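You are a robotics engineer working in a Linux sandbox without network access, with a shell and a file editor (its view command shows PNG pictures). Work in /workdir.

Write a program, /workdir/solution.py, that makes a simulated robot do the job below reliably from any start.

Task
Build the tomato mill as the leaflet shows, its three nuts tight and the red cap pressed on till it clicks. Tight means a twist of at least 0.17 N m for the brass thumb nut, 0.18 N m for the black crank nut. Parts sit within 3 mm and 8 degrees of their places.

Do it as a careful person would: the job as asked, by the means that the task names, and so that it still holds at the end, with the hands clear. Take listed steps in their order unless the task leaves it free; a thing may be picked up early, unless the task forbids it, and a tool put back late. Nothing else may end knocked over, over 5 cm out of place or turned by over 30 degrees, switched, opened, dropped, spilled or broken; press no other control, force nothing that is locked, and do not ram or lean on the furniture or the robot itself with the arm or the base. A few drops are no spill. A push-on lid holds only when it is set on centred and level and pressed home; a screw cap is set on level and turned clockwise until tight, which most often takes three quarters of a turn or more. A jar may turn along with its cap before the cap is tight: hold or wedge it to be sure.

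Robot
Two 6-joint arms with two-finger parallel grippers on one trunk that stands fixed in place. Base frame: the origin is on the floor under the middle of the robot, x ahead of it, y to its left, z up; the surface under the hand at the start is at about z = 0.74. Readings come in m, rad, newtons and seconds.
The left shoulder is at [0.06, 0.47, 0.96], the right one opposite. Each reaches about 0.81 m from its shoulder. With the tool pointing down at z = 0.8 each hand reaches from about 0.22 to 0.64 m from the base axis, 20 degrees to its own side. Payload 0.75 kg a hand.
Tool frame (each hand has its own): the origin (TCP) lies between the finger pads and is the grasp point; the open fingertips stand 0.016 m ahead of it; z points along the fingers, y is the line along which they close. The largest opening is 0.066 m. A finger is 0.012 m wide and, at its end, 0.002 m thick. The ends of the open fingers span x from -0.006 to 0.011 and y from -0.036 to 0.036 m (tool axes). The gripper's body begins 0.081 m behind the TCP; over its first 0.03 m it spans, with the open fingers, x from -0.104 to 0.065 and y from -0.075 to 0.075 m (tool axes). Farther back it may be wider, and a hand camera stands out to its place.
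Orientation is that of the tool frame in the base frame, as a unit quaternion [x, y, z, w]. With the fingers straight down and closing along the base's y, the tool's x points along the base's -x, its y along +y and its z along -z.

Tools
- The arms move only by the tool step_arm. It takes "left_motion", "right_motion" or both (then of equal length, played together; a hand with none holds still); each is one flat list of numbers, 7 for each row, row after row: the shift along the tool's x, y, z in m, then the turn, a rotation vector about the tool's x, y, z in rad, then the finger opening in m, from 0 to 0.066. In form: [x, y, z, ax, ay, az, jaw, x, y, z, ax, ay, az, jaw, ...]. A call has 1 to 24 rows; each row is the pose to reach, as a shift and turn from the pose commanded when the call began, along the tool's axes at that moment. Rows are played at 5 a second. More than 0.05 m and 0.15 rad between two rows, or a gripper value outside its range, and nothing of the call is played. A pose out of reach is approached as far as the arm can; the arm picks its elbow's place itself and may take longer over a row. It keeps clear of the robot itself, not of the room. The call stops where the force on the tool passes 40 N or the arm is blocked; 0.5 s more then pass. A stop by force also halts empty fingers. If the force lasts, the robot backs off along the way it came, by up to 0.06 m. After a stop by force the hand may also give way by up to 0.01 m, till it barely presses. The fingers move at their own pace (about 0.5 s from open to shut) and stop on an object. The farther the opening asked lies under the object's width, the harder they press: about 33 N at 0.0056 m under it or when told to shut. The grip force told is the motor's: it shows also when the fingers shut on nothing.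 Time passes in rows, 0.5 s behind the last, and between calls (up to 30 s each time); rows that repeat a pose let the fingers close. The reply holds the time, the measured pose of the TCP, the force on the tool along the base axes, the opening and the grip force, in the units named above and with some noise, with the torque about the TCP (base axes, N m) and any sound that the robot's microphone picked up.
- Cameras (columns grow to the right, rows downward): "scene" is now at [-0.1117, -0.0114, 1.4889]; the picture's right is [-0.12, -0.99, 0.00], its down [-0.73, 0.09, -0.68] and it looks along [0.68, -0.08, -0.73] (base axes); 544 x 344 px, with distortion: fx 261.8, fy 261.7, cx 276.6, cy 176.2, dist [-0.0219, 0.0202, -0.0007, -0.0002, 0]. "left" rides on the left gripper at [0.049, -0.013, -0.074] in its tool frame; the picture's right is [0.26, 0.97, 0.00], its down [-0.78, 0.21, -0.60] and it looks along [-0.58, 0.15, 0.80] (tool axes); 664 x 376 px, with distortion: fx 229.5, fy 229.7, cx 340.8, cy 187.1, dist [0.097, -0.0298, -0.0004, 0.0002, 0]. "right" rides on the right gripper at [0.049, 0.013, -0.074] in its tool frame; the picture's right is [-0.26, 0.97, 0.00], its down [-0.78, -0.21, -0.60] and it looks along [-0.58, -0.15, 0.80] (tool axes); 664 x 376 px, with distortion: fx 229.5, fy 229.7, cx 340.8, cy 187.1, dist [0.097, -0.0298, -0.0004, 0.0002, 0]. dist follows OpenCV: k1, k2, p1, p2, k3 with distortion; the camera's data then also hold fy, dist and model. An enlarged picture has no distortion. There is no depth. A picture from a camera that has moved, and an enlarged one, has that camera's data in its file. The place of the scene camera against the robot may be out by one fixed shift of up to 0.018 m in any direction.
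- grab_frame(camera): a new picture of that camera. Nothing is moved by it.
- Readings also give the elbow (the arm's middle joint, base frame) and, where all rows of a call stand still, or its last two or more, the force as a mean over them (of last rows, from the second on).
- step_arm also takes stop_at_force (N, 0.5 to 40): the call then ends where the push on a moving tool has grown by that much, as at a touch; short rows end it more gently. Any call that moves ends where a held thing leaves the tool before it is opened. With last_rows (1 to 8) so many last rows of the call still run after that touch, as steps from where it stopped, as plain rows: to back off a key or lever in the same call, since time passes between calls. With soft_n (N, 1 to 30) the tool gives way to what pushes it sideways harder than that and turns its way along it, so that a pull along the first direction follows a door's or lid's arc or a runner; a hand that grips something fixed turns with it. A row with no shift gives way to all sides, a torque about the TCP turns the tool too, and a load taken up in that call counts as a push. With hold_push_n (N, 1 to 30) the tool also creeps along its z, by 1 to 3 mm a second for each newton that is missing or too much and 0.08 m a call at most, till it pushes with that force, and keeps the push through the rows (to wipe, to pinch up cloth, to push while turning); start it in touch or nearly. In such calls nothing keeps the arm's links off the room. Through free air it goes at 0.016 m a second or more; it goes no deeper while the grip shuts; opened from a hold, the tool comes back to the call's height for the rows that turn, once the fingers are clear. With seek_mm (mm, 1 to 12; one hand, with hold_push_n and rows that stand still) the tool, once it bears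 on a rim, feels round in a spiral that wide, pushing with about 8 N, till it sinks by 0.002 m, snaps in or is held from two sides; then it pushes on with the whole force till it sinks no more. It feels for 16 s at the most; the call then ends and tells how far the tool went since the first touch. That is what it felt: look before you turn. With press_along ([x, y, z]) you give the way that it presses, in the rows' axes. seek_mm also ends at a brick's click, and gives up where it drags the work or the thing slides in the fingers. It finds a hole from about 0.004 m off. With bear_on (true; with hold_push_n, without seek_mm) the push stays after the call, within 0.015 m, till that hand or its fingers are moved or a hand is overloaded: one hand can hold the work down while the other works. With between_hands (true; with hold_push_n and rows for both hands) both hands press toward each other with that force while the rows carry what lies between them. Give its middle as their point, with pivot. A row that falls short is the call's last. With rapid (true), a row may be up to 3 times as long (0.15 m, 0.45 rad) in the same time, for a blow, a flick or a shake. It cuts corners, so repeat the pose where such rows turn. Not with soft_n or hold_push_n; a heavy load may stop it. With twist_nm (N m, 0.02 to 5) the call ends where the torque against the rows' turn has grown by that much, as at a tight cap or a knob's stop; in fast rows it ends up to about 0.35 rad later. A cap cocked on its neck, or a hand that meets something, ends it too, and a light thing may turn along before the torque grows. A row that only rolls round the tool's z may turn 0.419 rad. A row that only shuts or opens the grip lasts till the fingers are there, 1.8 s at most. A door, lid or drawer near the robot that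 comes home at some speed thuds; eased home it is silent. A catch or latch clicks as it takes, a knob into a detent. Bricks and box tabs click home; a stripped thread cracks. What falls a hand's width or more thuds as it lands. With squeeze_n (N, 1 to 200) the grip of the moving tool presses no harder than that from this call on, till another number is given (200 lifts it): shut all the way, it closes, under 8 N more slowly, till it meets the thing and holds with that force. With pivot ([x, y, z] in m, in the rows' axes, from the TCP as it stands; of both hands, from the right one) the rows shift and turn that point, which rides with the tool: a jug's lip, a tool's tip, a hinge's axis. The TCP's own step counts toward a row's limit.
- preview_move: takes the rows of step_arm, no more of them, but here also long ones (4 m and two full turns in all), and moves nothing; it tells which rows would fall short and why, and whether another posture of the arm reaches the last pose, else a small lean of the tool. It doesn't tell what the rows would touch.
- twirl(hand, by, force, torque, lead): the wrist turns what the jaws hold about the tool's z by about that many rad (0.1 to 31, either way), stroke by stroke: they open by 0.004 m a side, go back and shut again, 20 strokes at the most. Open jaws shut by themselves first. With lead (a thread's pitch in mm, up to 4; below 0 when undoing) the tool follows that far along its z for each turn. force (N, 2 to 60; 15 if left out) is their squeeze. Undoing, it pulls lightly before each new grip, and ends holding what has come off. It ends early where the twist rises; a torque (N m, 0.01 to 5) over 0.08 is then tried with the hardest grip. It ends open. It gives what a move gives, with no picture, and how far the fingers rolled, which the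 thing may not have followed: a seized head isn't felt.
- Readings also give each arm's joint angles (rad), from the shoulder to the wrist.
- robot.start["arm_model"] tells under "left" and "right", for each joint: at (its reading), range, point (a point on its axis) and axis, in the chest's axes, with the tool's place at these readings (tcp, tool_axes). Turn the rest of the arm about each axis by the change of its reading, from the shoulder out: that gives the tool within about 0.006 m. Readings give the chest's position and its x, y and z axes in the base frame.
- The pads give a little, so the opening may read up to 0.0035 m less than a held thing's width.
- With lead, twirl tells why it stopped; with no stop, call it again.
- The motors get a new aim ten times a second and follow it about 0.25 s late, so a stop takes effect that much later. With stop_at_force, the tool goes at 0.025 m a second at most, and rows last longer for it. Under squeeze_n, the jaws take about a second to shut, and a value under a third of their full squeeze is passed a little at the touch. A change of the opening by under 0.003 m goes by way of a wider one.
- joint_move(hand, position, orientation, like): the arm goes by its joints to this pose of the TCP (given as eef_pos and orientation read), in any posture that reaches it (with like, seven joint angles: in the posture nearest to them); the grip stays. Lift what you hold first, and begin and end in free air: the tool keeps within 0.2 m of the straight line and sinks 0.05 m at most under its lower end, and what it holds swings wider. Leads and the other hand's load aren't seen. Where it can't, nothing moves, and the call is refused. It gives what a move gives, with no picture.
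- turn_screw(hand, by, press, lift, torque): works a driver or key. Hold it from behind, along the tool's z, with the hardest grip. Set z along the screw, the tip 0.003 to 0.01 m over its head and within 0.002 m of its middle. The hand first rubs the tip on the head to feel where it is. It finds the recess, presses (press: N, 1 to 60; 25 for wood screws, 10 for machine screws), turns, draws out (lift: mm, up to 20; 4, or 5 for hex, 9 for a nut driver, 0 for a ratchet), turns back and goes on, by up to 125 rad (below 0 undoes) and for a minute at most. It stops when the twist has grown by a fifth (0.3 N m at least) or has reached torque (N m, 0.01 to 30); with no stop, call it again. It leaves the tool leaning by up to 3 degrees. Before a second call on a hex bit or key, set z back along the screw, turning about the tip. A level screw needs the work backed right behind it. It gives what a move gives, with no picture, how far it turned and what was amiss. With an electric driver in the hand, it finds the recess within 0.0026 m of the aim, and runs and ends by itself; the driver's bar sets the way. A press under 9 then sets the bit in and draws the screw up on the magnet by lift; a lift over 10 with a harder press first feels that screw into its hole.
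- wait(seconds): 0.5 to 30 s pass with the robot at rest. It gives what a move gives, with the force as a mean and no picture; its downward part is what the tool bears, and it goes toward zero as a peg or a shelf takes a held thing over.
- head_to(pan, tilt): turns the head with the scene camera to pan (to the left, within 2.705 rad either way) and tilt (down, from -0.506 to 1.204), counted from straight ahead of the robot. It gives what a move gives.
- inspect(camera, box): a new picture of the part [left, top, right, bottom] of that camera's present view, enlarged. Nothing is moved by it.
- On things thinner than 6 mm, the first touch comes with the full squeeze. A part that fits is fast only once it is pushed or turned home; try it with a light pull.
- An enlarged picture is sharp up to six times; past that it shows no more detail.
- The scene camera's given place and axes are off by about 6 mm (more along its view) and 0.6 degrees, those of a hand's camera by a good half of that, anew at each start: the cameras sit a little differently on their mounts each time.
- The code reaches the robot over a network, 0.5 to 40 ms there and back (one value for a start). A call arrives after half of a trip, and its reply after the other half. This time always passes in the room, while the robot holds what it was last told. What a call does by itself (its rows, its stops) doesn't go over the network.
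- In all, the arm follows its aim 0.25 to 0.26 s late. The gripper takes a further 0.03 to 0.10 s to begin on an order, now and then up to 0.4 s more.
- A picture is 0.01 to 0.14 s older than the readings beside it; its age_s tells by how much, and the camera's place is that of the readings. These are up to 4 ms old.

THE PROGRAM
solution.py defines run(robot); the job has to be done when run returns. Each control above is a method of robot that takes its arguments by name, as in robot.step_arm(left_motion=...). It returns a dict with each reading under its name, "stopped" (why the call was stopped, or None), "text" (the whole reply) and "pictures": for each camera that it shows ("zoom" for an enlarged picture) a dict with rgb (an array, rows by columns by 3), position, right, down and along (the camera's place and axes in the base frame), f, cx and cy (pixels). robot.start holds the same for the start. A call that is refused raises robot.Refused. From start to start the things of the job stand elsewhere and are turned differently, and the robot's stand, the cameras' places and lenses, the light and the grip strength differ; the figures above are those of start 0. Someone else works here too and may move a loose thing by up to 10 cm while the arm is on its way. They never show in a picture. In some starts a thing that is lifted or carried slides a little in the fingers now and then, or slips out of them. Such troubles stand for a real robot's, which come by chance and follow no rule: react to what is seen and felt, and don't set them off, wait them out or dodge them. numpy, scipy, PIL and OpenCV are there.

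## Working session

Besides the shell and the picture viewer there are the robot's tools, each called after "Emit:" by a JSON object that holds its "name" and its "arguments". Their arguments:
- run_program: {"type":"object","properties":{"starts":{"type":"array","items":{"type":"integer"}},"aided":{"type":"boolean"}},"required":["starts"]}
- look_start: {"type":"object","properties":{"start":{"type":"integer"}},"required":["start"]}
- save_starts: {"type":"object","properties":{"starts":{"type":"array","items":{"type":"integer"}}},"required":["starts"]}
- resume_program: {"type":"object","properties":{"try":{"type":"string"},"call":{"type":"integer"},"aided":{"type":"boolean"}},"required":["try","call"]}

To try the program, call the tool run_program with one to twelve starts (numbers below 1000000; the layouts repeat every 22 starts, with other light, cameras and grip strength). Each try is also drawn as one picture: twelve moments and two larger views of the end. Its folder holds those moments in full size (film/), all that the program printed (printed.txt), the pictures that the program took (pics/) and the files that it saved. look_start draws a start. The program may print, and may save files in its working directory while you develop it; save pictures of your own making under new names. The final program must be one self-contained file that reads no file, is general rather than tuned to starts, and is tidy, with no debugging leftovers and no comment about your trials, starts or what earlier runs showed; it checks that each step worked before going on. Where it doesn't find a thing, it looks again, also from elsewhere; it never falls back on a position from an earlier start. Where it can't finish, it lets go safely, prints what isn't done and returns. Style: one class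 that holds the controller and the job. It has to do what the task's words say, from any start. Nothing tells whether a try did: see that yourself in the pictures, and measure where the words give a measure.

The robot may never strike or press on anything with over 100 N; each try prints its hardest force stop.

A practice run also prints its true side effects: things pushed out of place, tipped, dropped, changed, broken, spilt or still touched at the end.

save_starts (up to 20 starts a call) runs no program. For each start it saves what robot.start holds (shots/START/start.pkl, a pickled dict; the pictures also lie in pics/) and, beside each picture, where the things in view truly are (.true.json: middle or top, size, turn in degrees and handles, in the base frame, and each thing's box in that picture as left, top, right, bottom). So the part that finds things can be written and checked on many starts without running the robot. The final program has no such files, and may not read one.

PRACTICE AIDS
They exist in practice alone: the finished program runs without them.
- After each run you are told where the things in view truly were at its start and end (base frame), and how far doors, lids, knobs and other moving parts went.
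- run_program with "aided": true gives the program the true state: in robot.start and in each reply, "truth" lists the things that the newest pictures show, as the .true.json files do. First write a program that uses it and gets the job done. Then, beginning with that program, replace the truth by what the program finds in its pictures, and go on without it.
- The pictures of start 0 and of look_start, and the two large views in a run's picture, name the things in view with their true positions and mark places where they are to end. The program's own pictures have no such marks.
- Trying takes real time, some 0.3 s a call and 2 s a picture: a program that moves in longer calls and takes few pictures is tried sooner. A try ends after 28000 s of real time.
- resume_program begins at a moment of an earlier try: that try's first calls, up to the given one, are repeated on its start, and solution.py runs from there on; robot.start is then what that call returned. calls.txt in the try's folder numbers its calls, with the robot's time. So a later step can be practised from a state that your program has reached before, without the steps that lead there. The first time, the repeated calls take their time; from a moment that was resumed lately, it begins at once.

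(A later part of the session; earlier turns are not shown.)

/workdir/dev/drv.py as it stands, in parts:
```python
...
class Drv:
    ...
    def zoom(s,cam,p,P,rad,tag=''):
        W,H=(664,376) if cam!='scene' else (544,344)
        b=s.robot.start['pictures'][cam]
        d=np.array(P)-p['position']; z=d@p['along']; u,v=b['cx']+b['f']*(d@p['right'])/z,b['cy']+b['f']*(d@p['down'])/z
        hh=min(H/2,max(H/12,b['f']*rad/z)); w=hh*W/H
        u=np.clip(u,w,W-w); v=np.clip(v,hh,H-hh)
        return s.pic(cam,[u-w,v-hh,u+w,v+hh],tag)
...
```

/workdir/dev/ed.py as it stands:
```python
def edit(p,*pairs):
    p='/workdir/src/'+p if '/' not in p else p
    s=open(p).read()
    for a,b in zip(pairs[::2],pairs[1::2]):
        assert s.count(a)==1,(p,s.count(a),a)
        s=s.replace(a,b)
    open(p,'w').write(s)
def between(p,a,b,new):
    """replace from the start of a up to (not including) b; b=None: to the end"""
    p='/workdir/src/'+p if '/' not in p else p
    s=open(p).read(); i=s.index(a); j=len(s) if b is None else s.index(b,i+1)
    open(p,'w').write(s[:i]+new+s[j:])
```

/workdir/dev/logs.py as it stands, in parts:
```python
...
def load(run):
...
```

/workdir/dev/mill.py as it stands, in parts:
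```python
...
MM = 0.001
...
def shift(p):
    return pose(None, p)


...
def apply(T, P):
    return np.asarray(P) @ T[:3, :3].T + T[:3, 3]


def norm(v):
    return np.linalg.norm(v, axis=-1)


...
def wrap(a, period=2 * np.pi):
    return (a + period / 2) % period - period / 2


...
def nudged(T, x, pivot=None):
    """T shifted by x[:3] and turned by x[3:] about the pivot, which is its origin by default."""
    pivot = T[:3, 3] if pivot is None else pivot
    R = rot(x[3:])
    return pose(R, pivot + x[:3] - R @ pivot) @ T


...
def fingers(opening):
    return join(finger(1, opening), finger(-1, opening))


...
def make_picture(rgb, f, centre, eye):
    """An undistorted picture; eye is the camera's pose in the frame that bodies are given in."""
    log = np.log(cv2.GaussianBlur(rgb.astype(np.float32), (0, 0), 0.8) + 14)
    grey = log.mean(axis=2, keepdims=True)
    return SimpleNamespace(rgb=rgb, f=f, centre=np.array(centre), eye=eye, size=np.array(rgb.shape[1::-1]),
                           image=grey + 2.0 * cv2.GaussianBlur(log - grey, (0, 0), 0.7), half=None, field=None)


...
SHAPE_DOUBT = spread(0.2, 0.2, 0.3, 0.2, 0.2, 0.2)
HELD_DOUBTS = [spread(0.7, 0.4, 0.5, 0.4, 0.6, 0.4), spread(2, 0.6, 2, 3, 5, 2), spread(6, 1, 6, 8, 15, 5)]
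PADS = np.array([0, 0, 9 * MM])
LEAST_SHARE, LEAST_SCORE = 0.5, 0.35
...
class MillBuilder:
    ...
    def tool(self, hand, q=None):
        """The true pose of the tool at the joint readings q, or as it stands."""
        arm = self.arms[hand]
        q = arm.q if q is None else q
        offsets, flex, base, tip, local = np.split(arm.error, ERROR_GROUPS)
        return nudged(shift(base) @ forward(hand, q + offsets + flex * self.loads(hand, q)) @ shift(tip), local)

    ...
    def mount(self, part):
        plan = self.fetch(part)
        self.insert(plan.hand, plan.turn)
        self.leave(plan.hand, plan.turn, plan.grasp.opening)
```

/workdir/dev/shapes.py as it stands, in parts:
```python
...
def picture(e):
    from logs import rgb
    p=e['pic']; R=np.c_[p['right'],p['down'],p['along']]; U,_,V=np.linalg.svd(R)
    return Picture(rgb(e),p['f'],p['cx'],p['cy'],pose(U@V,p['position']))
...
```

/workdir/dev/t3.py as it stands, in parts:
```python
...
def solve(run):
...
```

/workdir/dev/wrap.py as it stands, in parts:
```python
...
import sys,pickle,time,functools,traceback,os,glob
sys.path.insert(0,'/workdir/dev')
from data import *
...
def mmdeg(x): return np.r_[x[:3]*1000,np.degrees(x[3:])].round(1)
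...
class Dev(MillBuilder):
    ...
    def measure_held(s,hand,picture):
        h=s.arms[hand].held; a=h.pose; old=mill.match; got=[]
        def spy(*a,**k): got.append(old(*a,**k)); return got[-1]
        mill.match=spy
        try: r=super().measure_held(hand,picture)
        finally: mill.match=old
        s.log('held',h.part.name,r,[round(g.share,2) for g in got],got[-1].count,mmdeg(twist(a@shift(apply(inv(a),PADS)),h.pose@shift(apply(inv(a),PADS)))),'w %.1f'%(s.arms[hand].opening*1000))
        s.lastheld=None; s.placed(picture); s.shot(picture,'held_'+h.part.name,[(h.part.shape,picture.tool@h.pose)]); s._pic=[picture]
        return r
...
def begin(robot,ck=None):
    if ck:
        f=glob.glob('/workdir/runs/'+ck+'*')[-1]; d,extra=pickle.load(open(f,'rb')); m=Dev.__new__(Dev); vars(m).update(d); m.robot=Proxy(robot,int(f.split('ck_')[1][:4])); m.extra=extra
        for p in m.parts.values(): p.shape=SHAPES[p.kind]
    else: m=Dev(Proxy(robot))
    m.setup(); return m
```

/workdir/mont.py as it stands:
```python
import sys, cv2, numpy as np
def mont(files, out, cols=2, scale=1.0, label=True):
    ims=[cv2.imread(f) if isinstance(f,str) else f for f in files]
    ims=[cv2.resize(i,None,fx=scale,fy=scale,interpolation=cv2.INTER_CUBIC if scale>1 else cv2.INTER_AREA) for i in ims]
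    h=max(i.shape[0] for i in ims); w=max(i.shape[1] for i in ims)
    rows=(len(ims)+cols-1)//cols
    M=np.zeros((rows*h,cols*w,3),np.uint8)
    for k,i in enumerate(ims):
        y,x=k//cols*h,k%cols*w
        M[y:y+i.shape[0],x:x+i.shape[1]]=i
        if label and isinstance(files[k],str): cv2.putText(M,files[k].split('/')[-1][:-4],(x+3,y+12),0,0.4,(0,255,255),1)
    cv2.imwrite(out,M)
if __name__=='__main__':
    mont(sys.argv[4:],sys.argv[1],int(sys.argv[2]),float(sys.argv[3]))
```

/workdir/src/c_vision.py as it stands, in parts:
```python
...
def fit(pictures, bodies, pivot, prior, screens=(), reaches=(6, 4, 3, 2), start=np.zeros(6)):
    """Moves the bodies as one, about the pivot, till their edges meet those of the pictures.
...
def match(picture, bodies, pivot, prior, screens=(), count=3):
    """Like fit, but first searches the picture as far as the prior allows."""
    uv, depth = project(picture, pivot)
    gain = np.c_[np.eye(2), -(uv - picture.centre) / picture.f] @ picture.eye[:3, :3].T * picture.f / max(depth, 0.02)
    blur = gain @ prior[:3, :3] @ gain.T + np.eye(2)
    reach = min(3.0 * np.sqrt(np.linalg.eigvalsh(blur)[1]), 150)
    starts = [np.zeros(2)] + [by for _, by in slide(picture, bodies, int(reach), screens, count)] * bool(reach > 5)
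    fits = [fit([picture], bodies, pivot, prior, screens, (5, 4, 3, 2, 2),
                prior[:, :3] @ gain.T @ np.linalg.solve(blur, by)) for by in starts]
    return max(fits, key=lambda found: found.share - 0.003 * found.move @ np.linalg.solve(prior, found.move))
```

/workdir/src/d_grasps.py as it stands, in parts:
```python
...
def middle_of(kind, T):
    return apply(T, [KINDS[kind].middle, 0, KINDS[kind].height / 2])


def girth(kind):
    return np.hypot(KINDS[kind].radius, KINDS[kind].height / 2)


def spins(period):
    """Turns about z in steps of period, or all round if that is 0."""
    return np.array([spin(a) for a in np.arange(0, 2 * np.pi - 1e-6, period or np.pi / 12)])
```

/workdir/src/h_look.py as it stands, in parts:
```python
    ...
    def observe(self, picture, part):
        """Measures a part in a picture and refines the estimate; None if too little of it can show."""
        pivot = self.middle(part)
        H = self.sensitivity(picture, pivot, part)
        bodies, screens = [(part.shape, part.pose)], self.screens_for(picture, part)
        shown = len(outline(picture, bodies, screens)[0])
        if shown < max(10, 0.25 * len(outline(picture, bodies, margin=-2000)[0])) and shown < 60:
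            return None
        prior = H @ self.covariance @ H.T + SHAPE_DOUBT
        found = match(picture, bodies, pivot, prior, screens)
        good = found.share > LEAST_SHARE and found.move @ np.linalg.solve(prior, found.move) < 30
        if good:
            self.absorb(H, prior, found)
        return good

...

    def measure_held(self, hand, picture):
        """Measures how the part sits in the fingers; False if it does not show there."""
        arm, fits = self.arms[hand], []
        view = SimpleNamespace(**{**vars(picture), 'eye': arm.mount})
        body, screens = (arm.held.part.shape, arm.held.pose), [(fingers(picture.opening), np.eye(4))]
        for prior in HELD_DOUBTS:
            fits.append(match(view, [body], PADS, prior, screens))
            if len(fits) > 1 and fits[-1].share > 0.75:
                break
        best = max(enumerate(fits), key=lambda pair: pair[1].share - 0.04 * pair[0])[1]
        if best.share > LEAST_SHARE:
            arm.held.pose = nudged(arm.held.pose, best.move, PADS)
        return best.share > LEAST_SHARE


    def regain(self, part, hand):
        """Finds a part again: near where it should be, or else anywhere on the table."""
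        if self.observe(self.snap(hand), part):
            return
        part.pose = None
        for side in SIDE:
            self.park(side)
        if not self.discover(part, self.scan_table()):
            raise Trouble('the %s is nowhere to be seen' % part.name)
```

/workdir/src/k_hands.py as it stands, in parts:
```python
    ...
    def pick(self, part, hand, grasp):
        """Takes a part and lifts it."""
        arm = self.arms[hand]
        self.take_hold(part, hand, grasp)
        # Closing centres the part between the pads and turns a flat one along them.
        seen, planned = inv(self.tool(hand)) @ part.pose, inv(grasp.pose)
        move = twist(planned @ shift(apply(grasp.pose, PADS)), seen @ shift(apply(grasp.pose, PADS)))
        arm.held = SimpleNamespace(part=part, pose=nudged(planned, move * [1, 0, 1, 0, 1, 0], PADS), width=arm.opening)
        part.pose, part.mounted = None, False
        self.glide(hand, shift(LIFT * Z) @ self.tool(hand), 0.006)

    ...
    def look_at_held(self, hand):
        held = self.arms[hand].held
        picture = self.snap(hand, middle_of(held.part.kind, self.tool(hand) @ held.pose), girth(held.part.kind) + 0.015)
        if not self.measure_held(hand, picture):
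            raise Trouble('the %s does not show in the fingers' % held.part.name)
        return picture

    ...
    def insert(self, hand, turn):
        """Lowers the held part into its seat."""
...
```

View /workdir/v/a.png

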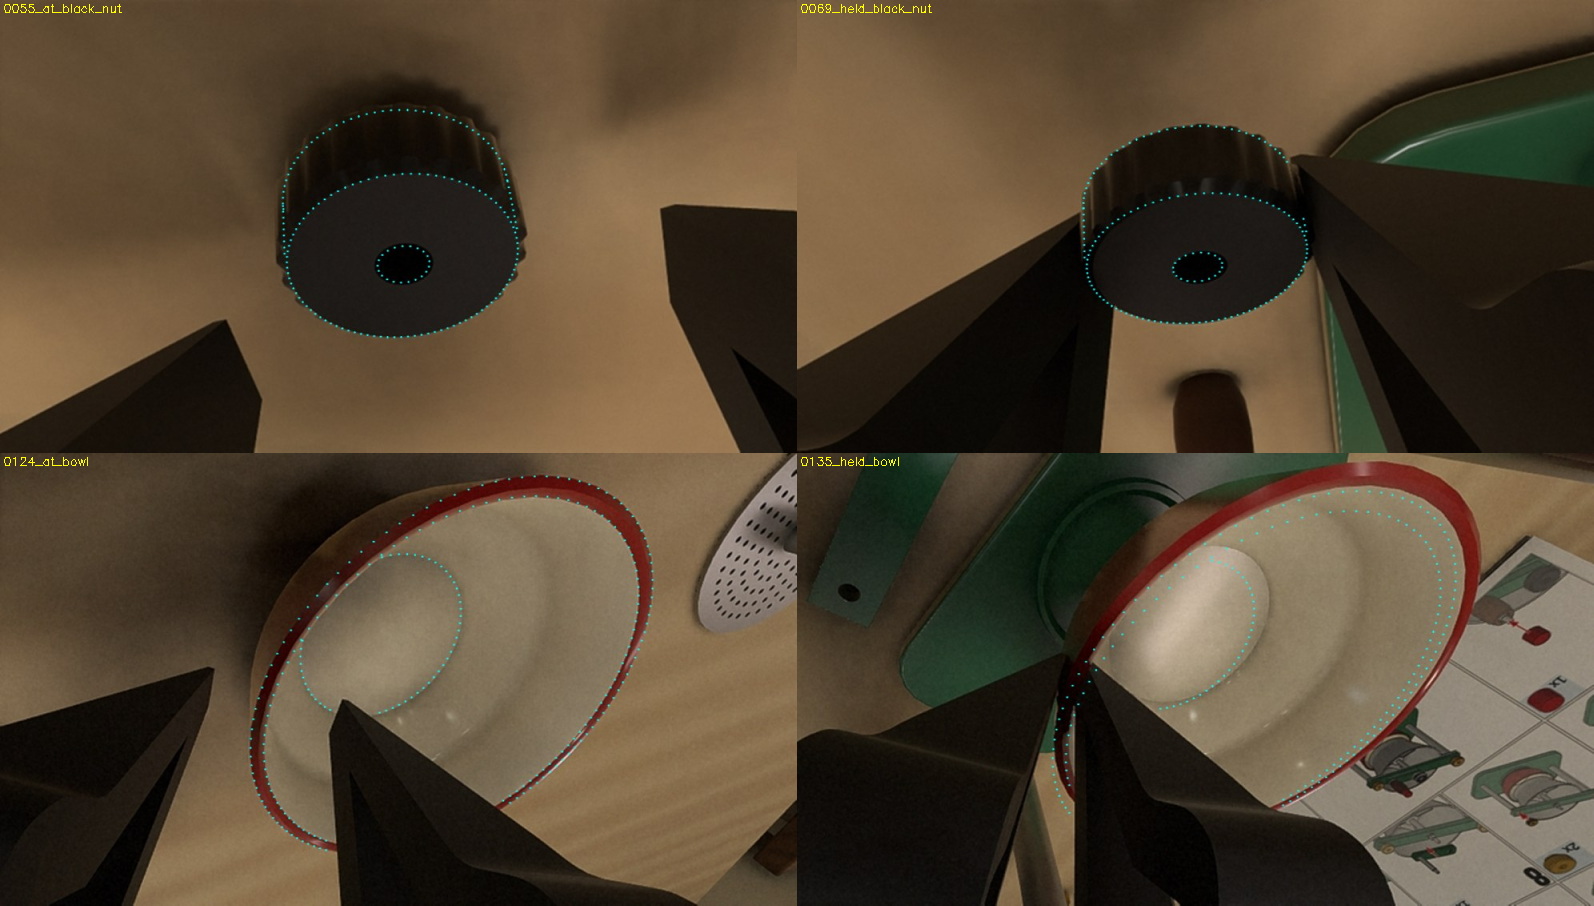

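```bash
cd /workdir; ls runs/016_start18/pics | tail -5; ls runs/016_start18/*.pkl; cat > dev/h1.py <<'EOF'
from wrap import *
d,e=pickle.load(open(glob.glob('/workdir/runs/016_start18/ck_0131*')[0],'rb'))
f=sorted(glob.glob('/workdir/runs/016_start18/pics/*zoom.png'))[-1]; J=json.load(open(f[:-3]+'json')); print(J.keys())
arm=d['arms']['left']; p=make_picture(cv2.imread(f)[:,:,::-1],J['f'],(J['cx'],J['cy']),arm.mount)
body=(SHAPES['bowl'],arm.held.pose); scr=[(fingers(0.0049),np.eye(4))]
for prior in HELD_DOUBTS[1:]:
  for reaches in [(48,24,12,6,4,3,2),(24,24,12,12,6,4,3,2),(12,12,6,4,3,2)]:
    for a in (-0.1,0,0.1):
        t=time.time(); r=fit([p],[body],PADS,prior,scr,reaches,np.r_[0,0,0,0,0,a]); print(reaches[0],a,'%.2f'%r.share,mmdeg(r.move),'%.2f'%(time.time()-t))
EOF
cd dev; python h1.py
```

```text
146_zoom.png
148_zoom.json
148_zoom.png
161_zoom.json
161_zoom.png
runs/016_start18/ck_0049_survey.pkl
runs/016_start18/ck_0074_move_aside_black_nut.pkl
runs/016_start18/ck_0092_drag_stand.pkl
runs/016_start18/ck_0117_drag_stand.pkl
runs/016_start18/ck_0117_lay_out.pkl
runs/016_start18/ck_0131_fetch_bowl.pkl
dict_keys(['position', 'right', 'down', 'along', 'f', 'cx', 'cy', 'age_s'])
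48 -0.1 0.85 [ 1.7 -0.1  2.2 -2.7  1.3 -3.1] 0.02
48 0 0.85 [ 1.7 -0.1  2.2 -2.7  1.3 -3.1] 0.01
48 0.1 0.85 [ 1.7 -0.1  2.2 -2.7  1.3 -3.1] 0.01
24 -0.1 0.85 [ 1.7 -0.1  2.2 -2.7  1.3 -3.1] 0.02
24 0 0.85 [ 1.7 -0.1  2.2 -2.7  1.3 -3.1] 0.01
24 0.1 0.85 [ 1.7 -0.1  2.2 -2.7  1.3 -3.1] 0.01
12 -0.1 0.85 [ 1.7 -0.1  2.2 -2.7  1.3 -3.1] 0.01
12 0 0.61 [ 0.8  0.6  3.9 -3.1  2.5 -0.4] 0.01
12 0.1 0.61 [ 0.8  0.6  3.9 -3.1  2.5 -0.4] 0.01
48 -0.1 0.85 [ 0.5  0.   2.3 -2.7  1.6 -4.3] 0.01
48 0 0.85 [ 0.4  0.   2.3 -2.7  1.6 -4.3] 0.01
48 0.1 0.85 [ 0.5  0.   2.3 -2.7  1.6 -4.3] 0.01
24 -0.1 0.85 [ 0.4  0.   2.3 -2.7  1.6 -4.3] 0.01
24 0 0.85 [ 0.4  0.   2.3 -2.7  1.6 -4.3] 0.01
24 0.1 0.85 [ 0.5  0.   2.3 -2.7  1.6 -4.3] 0.01
12 -0.1 0.85 [ 0.4  0.   2.3 -2.7  1.6 -4.3] 0.01
12 0 0.61 [-1.5  0.7  4.8 -3.6  3.1 -2.6] 0.01
12 0.1 0.60 [ 1.2  0.6  4.  -3.2  2.4 -0. ] 0.01
```

```bash
cd /workdir; cat > /tmp/e.py <<'EOF'
import sys; sys.path.insert(0,'/workdir/dev')
from ed import *
between('c_vision.py',"    fits = [fit([picture], bodies, pivot, prior, screens, (5, 4, 3, 2, 2),","    return max(fits, key=lambda found: found.share - 0.003",
"""    size = max(norm(apply(T, P) - pivot).max() for shape, T in bodies for P, _ in shape.curves)
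    swing = 2.5 * np.sqrt(np.trace(prior[3:, 3:])) * size * picture.f / max(depth, 0.02)
    reaches = [(5, 4, 3, 2, 2)] + [(r, r / 2, r / 2, 6, 4, 3, 2, 2) for r in (12, 24, 48) if r < 1.5 * swing]
    fits = [fit([picture], bodies, pivot, prior, screens, steps, prior[:, :3] @ gain.T @ np.linalg.solve(blur, by))
            for by in starts for steps in reaches]
""")
edit('d_grasps.py','''def spins(period):''','''def depth_doubt(kind, ray):
    """A part that is a little larger than its model looks nearer; ray leads from the camera to it."""
    along = np.r_[ray * 0.25 * MM / girth(kind), 0, 0, 0]
    return np.outer(along, along)


def spins(period):''')
edit('h_look.py',"""        prior = H @ self.covariance @ H.T + SHAPE_DOUBT
        found = match(""","""        prior = H @ self.covariance @ H.T + SHAPE_DOUBT + depth_doubt(part.kind, pivot - picture.eye[:3, 3])
        found = match(""")
between('h_look.py','    def measure_held(self','    def regain(','''    def measure_held(self, hand, picture):
        """Measures how the part sits in the fingers; False if it does not show there.

        The first look, before the part is lifted, also tells by how much it seems too near or too far."""
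        arm, held = self.arms[hand], self.arms[hand].held
        view, screens = SimpleNamespace(**{**vars(picture), 'eye': arm.mount}), [(fingers(picture.opening), np.eye(4))]
        blur = depth_doubt(held.part.kind, middle_of(held.part.kind, held.pose) - arm.mount[:3, 3]) * (held.bias is None)
        body = held.part.shape, held.pose if held.bias is None else shift(held.bias) @ held.pose
        fits = [match(view, [body], PADS, doubt + blur, screens) for doubt in HELD_DOUBTS]
        level = np.argmax([found.share - 0.04 * i for i, found in enumerate(fits)])
        if fits[level].share < LEAST_SHARE:
            return False
        seeming = blur @ np.linalg.solve(HELD_DOUBTS[level] + blur, fits[level].move)
        held.pose = nudged(held.pose, fits[level].move - seeming, PADS)
        held.bias = seeming[:3] if held.bias is None else held.bias
        return True

''')
edit('k_hands.py',"""        arm.held = SimpleNamespace(part=part, pose=nudged(planned, move * [1, 0, 1, 0, 1, 0], PADS), width=arm.opening)
        part.pose, part.mounted = None, False
""","""        arm.held = SimpleNamespace(part=part, pose=nudged(planned, move * [1, 0, 1, 0, 1, 0], PADS), bias=None)
        part.pose, part.mounted = None, False
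        self.look_at_held(hand)
""")
edit('/workdir/dev/wrap.py',"[(h.part.shape,picture.tool@h.pose)]); s._pic","[(h.part.shape,picture.tool@shift(h.bias if h.bias is not None else 0*Z)@h.pose)]); s._pic",
"'w %.1f'%(s.arms[hand].opening*1000))","'w %.1f'%(s.arms[hand].opening*1000),'bias',None if h.bias is None else (h.bias*1000).round(1))")
EOF
python /tmp/e.py; ./build.sh
cat > solution.py <<'EOF'
import sys; sys.path.insert(0,'/workdir/dev')
from wrap import *
def run(robot):
    m=begin(robot,'016_start18/ck_0117_lay')
    try:
        for name in ['bowl','hopper','sieve','rotor','bridge']: m.mount(m.parts[name])
    except Exception: print(traceback.format_exc()[-300:])
EOF
sed -n '115,119p' runs/016_start18/calls.txt | cut -c1-150
```

```text
115 160.6 s step_arm
116 162.9 s step_arm
117 162.9 s inspect
118 163.8 s step_arm
119 169.2 s step_arm
```

Emit:
{"name": "resume_program", "arguments": {"try": "016_start18", "call": 117}}

```text
start 18: the program ran to its end; ended at 324 s after 141 calls; force stops 0; side effects: mill hopper is still touched; picture: runs/017_start18/film.png
truly, at the start (base frame, m): tomato mill stand middle [0.398, 0.05, 0.819], turned -90.0 degrees; sauce bowl middle [0.282, 0.274, 0.766], turned -172.0 degrees; mill hopper middle [0.328, -0.292, 0.773], turned 112.0 degrees; sieve disc middle [0.301, 0.473, 0.75], turned -121.0 degrees; mill rotor middle [0.463, 0.291, 0.786], turned -88.0 degrees; mill bridge middle [0.26, 0.035, 0.745], turned -100.0 degrees; mill crank middle [0.572, -0.313, 0.767], turned -70.0 degrees; wooden grip middle [0.499, 0.045, 0.758], turned 159.0 degrees; brass thumb nut middle [0.549, 0.252, 0.746], turned 0.0 degrees; brass thumb nut middle [0.492, -0.337, 0.746], turned -158.0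 degrees; black crank nut middle [0.532, -0.034, 0.747], turned -3.0 degrees; red grip cap middle [0.513, -0.149, 0.747], turned 146.0 degrees; tomato mill leaflet middle [0.713, -0.067, 0.873], turned -92.0 degrees
truly, at the end (base frame, m): tomato mill stand middle [0.352, -0.004, 0.819], turned -106.0 degrees; sauce bowl middle [0.354, -0.004, 0.78], turned 142.0 degrees; mill hopper middle [0.355, -0.004, 0.868], turned -111.0 degrees; sieve disc middle [0.301, 0.473, 0.75], turned -121.0 degrees; mill rotor middle [0.463, 0.291, 0.786], turned -88.0 degrees; mill bridge middle [0.26, 0.035, 0.745], turned -100.0 degrees; mill crank middle [0.572, -0.313, 0.767], turned -70.0 degrees; wooden grip middle [0.499, 0.045, 0.758], turned 159.0 degrees; brass thumb nut middle [0.549, 0.252, 0.746], turned 0.0 degrees; brass thumb nut middle [0.492, -0.337, 0.746], turned -158.0 degrees; red grip cap middle [0.513, -0.149, 0.747], turned 146.0 degrees; tomato mill leaflet middle [0.713, -0.067, 0.873], turned -92.0 degrees
    ~~~~~~~~~~~^^^^^^^^^^^^^^^^^^^^^^
  File "/workdir/dev/wrap.py", line 90, in g
    try: r=f(s,*a,**k)
           ~^^^^^^^^^^
  File "/workdir/dev/mill.py", line 1611, in insert
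    raise Trouble('the %s does not go into its place' % part.name)
mill.Trouble: the hopper does not go into its place
```

```bash
cd /workdir/runs/017_start18; cat log.txt | cut -c1-130 | awk '{$2="";print}' | head -130; ls ov | tr '\n' ' '
```

```text
117  mount bowl
117  fetch bowl
117  pick bowl left G(tilt 0.00)
117  take_hold bowl left G(tilt 0.00)
117  park right
118  travel left [252.5 204.1 843.4]
121  see bowl True share 0.92 n 319 [ 0.6 -0.5 0.7 0.1 -0.3 -0. ]
122  see bridge True share 0.95 n 73 [-0.3 -0.2 0.7 -0.1 0. 0. ]
122  see bowl True share 0.89 n 195 [-0. -0. -0.3 0.1 0. 0. ]
122  see sieve True share 0.90 n 69 [-0.5 -0.1 -0.2 0.1 0. 0. ]
124  see bowl True share 0.86 n 294 [ 0.3 -0.1 0.1 0. -0.2 -0. ]
126  settle 2 [ 0.3 0.3 -1. 0.8 0.1 -0.4]
131  settle 4 [ 0. 0.7 -0.5 -0.1 0.3 0. ]
133  held bowl True [0.63, 0.83, 0.84] 247 [ 1.5 -0. 0.1 -2.2 -0.4 -2.4] w 4.9 bias [ 0. -0. -0.]
134  -> T(0.2 left G(tilt 0.00))
134  insert left [0. 0. 0.]
134  travel left [298.5 -25.1 853.3]
138  held bowl True [0.85, 0.84, 0.83] 244 [ 0.6 -0.1 1.8 -0.2 1. 0. ] w 4.9 bias [ 0. -0. -0.]
138  see stand True share 0.75 n 254 [ 0.3 -0.1 -0.2 0.3 -0. -0.8]
140  held bowl True [0.83, 0.82, 0.83] 247 [ 0.1 0. 0.4 -0.1 0.2 0.1] w 4.9 bias [ 0. -0. -0.]
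140  see stand True share 0.65 n 204 [ 1. -0.4 -0.1 0. -0.1 -0.6]
141  settle 1 [-0.4 0.1 1. 0.4 0. -0.1]
149  settle 8 [ 1.1 -0.1 0.3 -0.1 -0.4 0.2]
149  sink left . [[0.01 0.04 0.07]] -0.0030 2.0000
150  . [-0. -0. -0.] off [ 1. -0.1 6.9] tilt 0.2 yaw -29.8 F [-1.6 4.1 -1.2] w 4.9
151  . [-0. -0. -0.5] off [0.4 1.4 3.8] tilt 0.3 yaw -30.0 F [-2.6 5.8 -1.9] w 4.9
152  . [-0. -0. -0.] off [-0.5 1. 0.3] tilt 0.3 yaw -30.0 F [-2.2 5.1 0.5] w 4.9
153  . [-0. -0. -0.] off [ 0.2 -0.2 -0.2] tilt 0.1 yaw -29.8 F [-1.2 4.5 1.9] w 4.9
154  . [-0. -0. -0.5] off [ 0.2 -0.3 -0.1] tilt 0.1 yaw -29.9 F [-3.2 3.1 4.5] w 4.9
155  . [-0. -0. -1.] off [ 0.4 -0.3 -0.1] tilt 0.1 yaw -29.9 F [-2.6 2.9 4.2] w 4.9
156  . [-0. -0. -1.5] off [ 0.2 -0.5 -0.4] tilt 0.1 yaw -30.0 F [-2.1 4.4 0.5] w 4.9
157  . [-0. -0. -2.] off [ 0.5 -0.4 -0.2] tilt 0.1 yaw -29.9 F [ 0.7 0.5 -1.3] w 4.9
157  -> -0.0002
157  leave left [0. 0. 0.] 0.0300
157  let_go left 0.0300
158  withdraw left
160  see bowl True share 0.86 n 349 [ 0.9 -0.2 0.5 -0. -0.2 -0.1]
160  mount hopper
160  fetch hopper
160  pick hopper right G(tilt 0.00)
160  take_hold hopper right G(tilt 0.00)
160  park left
162  travel right [ 411.9 -265.1 853.6]
164  see hopper True share 0.87 n 315 [-2.8 0.4 -0.7 0.1 0.1 -0.1]
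165  see hopper True share 0.85 n 281 [-0.3 -0.2 -0.2 0. 0. 0. ]
167  see hopper True share 0.85 n 321 [-0.5 0.3 -0.2 0. 0. 0. ]
168  settle 1 [ 0.3 0.7 1.8 0.4 0.3 -0.1]
171  settle 2 [ 0.4 0.5 -0.4 0.1 -0.2 0.4]
173  held hopper True [0.62, 0.86, 0.87] 252 [ 3.1 0.5 0.2 -0.2 1.5 4.3] w 3.2 bias [ 0. 0. -0.1]
174  -> T(0.1 right G(tilt 0.00))
174  insert right [0. 0. 0.]
174  travel right [287.6 13.1 934.8]
178  held hopper True [0.71, 0.75, 0.77] 247 [ 0.9 0.2 4. -0.9 -0.3 1.3] w 2.4 bias [ 0. 0. -0.1]
178  see bowl True share 0.99 n 108 [ 1.8 2.5 2.8 0.2 -0.5 0. ]
180  held hopper True [0.7, 0.71, 0.72] 245 [-0. -0. 0. -0. -0. -0.] w 2.4 bias [ 0. 0. -0.1]
180  see bowl True share 0.86 n 105 [ 0.1 0.5 0.4 0. -0. 0. ]
183  settle 3 [ 0.9 -0.3 0.7 0.1 -0. -0. ]
188  settle 5 [ 0.5 0.1 0.5 -0.2 0.1 -0.1]
188  sink right . [[ 0.1 -0.06 0.03]
[-0.08  0.03]] -0.0030 2.0000
189  . [-0. -0. -0.] off [ 1.6 0.8 24. ] tilt 0.5 yaw -0.1 F [ 2.1 8.3 -0.3] w 2.4
190  . [-0. -0. -0.] off [ 1.5 1.2 23.7] tilt 0.4 yaw 0.2 F [2.2 7. 0.3] w 2.4
191  . [-0. -0. -0.5] off [ 0.9 0.1 23.2] tilt 0.3 yaw 0.2 F [3.2 7.7 0.7] w 2.4
192  . [-0. -0. -1.] off [ 0.7 -0.4 23.5] tilt 0.3 yaw -0.0 F [-2.4 -6.5 -1.9] w 2.4
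193  . [-0. -0. -1.5] off [ 0.7 -0.1 22.8] tilt 0.3 yaw 0.1 F [1.8 6.6 0.9] w 2.4
194  . [-0. -0. -0.] off [ 1.2 0.5 21.5] tilt 0.5 yaw -0.1 F [0.3 3.2 4. ] w 2.4
195  . [-0. -0. -0.] off [ 0.9 1. 22.8] tilt 0.2 yaw 0.0 F [-0.4 0.1 3. ] w 2.4
196  . [-0. -0. -0.5] off [ 0.9 1.2 22.9] tilt 0.2 yaw 0.1 F [ 1.4 5. -0.6] w 2.4
197  . [-0. -0. -1.] off [ 0.9 1.4 22.7] tilt 0.2 yaw 0.2 F [1.7 6.3 0.8] w 2.4
198  . [-0. -0. -1.5] off [ 0.9 1.2 22.5] tilt 0.4 yaw -0.0 F [2.1 7.3 1.6] w 2.4
199  . [-0. -0. -2.] off [ 0.5 1.3 22.2] tilt 0.2 yaw 0.4 F [0.7 3.5 2.9] w 2.4
199  -> 0.0222
201  held hopper True [0.71, 0.72, 0.72] 252 [-0.2 0. 0. 0.3 -0.5 0. ] w 2.4 bias [ 0. 0. -0.1]
201  see bowl True share 0.82 n 107 [ 0. -0. 0.6 0. 0. -0. ]
203  settle 2 [ 0.6 -0.3 0.4 -0.2 -0.7 -0.1]
211  settle 8 [-0.1 -0.2 1.9 0.1 -0.2 -0.3]
211  sink right . [[ 0.1 -0.06 0.03]
[-0.08  0.03]] -0.0030 2.0000
212  . [-0. -0. -0.] off [ 0.1 1.5 23.9] tilt 0.2 yaw 0.3 F [-0.2 2.7 1.7] w 2.4
213  . [-0. -0. -0.] off [ 0.1 1.4 23.5] tilt 0.2 yaw 0.3 F [-0.5 -0.8 1.6] w 2.4
214  . [-0. -0. -0.5] off [ 0.3 0.8 23.4] tilt 0.3 yaw 0.1 F [-1.5 -4.8 -0.6] w 2.4
215  . [-0. -0. -1.] off [ 0.4 1.1 23.3] tilt 0.3 yaw 0.1 F [-0.9 0.8 2.5] w 2.4
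216  . [-0. -0. -1.5] off [ 0.5 1.1 23.1] tilt 0.3 yaw 0.1 F [-1.1 1.7 2.7] w 2.4
217  . [-0. -0. -2.] off [ 0.1 -0.7 22.7] tilt 0.3 yaw 0.4 F [-2. -4. 0.7] w 2.4
217  -> 0.0227
219  held hopper True [0.71, 0.71, 0.72] 246 [-0.2 0. 0.1 -0.1 -0.6 0. ] w 2.4 bias [ 0. 0. -0.1]
219  see bowl True share 0.80 n 104 [-0.1 -0.2 -0.1 -0. 0. 0. ]
223  settle 4 [-0.3 -0.3 -1. -0.1 0. 0.2]
224  settle 1 [ 0.3 0.4 -0.2 -0.1 -0. 0.1]
224  sink right . [[ 0.1 -0.06 0.03]
[-0.08  0.03]] -0.0030 2.0000
225  . [-0. -0. -0.] off [ 0.6 0.6 24.7] tilt 0.2 yaw -0.2 F [ 0.4 3.7 -2.2] w 2.4
226  . [-0. -0. -0.5] off [ 0.3 1.3 23.9] tilt 0.2 yaw 0.2 F [ 0.8 3.2 -1. ] w 2.4
227  . [-0. -0. -0.] off [ 0.9 0.8 24. ] tilt 0.2 yaw -0.0 F [0.6 0.9 1.4] w 2.4
228  . [-0. -0. -0.5] off [ 0.7 0.6 23.7] tilt 0.1 yaw 0.1 F [-1. 1.1 1.6] w 2.4
229  . [-0. -0. -1.] off [ 0.5 0.7 23.4] tilt 0.1 yaw 0.2 F [ 0.3 -0.5 1.1] w 2.4
230  . [-0. -0. -1.5] off [ 1.9 0.8 23.4] tilt 0.5 yaw 0.2 F [0. 1.4 3.6] w 2.4
231  . [-0. -0. -2.] off [ 0.9 -0.3 22.5] tilt 0.2 yaw 0.0 F [ 1. -0.9 0.2] w 2.4
232  . [-0. -0. -0.] off [ 1.2 0.5 22.4] tilt 0.3 yaw 0.0 F [0.7 1.7 3.4] w 2.4
233  . [-0. -0. -0.5] off [ 1.2 0.2 22.5] tilt 0.2 yaw 0.3 F [-0.3 -3.2 1.1] w 2.4
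234  . [-0. -0. -1.] off [ 1.1 0. 22.4] tilt 0.2 yaw -0.0 F [-1.3 -0.5 2.9] w 2.4
235  . [-0. -0. -1.5] off [ 1.5 0.2 21. ] tilt 0.4 yaw 0.3 F [1.7 5.1 4.2] w 2.4
236  . [-0. -0. -0.] off [ 1.4 0.2 22.3] tilt 0.4 yaw 0.1 F [-3. -5.8 0.4] w 2.4
237  . [-0. -0. -0.5] off [ 1.5 0.2 22.5] tilt 0.4 yaw 0.1 F [-2. -1.9 1. ] w 2.4
238  . [-0. -0. -1.] off [ 1.5 0.2 22.6] tilt 0.4 yaw 0.1 F [-1. -4.2 1.2] w 2.4
239  . [-0. -0. -1.5] off [ 1.5 0.3 22.6] tilt 0.4 yaw 0.1 F [-2.6 -2.3 1.8] w 2.4
240  . [-0. -0. -2.] off [ 1.5 0.4 22.6] tilt 0.4 yaw 0.1 F [-0.7 -2.9 2.2] w 2.4
240  -> 0.0226
242  held hopper True [0.71, 0.7, 0.71] 249 [ 0. -0. -0. -0. -0.1 0. ] w 2.4 bias [ 0. 0. -0.1]
242  see bowl True share 0.82 n 105 [-0.1 0.1 0.4 0. -0. 0. ]
245  settle 3 [-0.1 0.8 0.9 0.2 0.2 0.1]
247  settle 2 [ 0.1 -0.6 0.8 0.1 0.3 0. ]
247  sink right . [[ 0.1 -0.06 0.03]
[-0.08  0.03]] -0.0030 2.0000
248  . [-0. -0. -0.] off [ 1.4 0.4 24.6] tilt 0.3 yaw -0.0 F [-0.8 -4.1 -0.9] w 2.4
249  . [-0. -0. -0.] off [ 0.5 0.3 24.3] tilt 0.1 yaw 0.2 F [-0.4 -0.8 -3.1] w 2.4
250  . [-0. -0. -0.5] off [ 0.6 -0.1 23.3] tilt 0.0 yaw 0.0 F [-1.4 -6.5 0.1] w 2.4
251  . [-0. -0. -0.] off [ 1.5 0.5 23.2] tilt 0.4 yaw -0.1 F [0.1 2.5 2.1] w 2.4
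252  . [-0. -0. -0.5] off [ 1.5 0.5 23. ] tilt 0.3 yaw 0.3 F [ 0.2 -1.5 0.8] w 2.4
253  . [-0. -0. -1.] off [ 1.3 0.3 21.7] tilt 0.2 yaw 0.3 F [1.9 4. 3.6] w 2.4
254  . [-0. -0. -0.] off [ 1.3 0.1 21.8] tilt 0.2 yaw 0.1 F [ 0.1 -4.8 1.4] w 2.4
255  . [-0. -0. -0.5] off [ 1.3 0.2 21.8] tilt 0.2 yaw 0.1 F [-0.6 -3.6 1. ] w 2.4
256  . [-0. -0. -1.] off [ 1.3 0.2 21.9] tilt 0.2 yaw 0.1 F [-1.2 -4.5 1.3] w 2.4
257  . [-0. -0. -1.5] off [ 1.1 0.1 22. ] tilt 0.2 yaw 0.1 F [-1.2 -3.3 1.7] w 2.4
258  . [-0. -0. -2.] off [ 1.1 0.1 22. ] tilt 0.2 yaw 0.1 F [ 0. -4.4 1.5] w 2.4
258  -> 0.0220
258  TROUBLE Trouble the hopper does not go into its place
0121_at_bowl.jpg 0124_at_bowl.jpg 0133_held_bowl.jpg 0138_held_bowl.jpg 0138_seat_bowl.jpg 0140_held_bowl.jpg 0140_seat_bowl.jpg 0160_at_bowl.jpg 0164_at_hopper.jpg 0167_at_hopper.jpg 0173_held_hopper.jpg 0178_held_hopper.jpg 0178_seat_hopper.jpg 0180_held_hopper.jpg 0180_seat_hopper.jpg 0201_held_hopper.jpg 0201_seat_hopper.jpg 0219_held_hopper.jpg 0219_seat_hopper.jpg 0242_held_hopper.jpg 0242_seat_hopper.jpg 
```

```bash
cd /workdir; python mont.py v/a.png 2 0.8 runs/017_start18/ov/{0140_seat*,0173*,0178_seat*,0242_seat*}
```

```text
(no output)
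```

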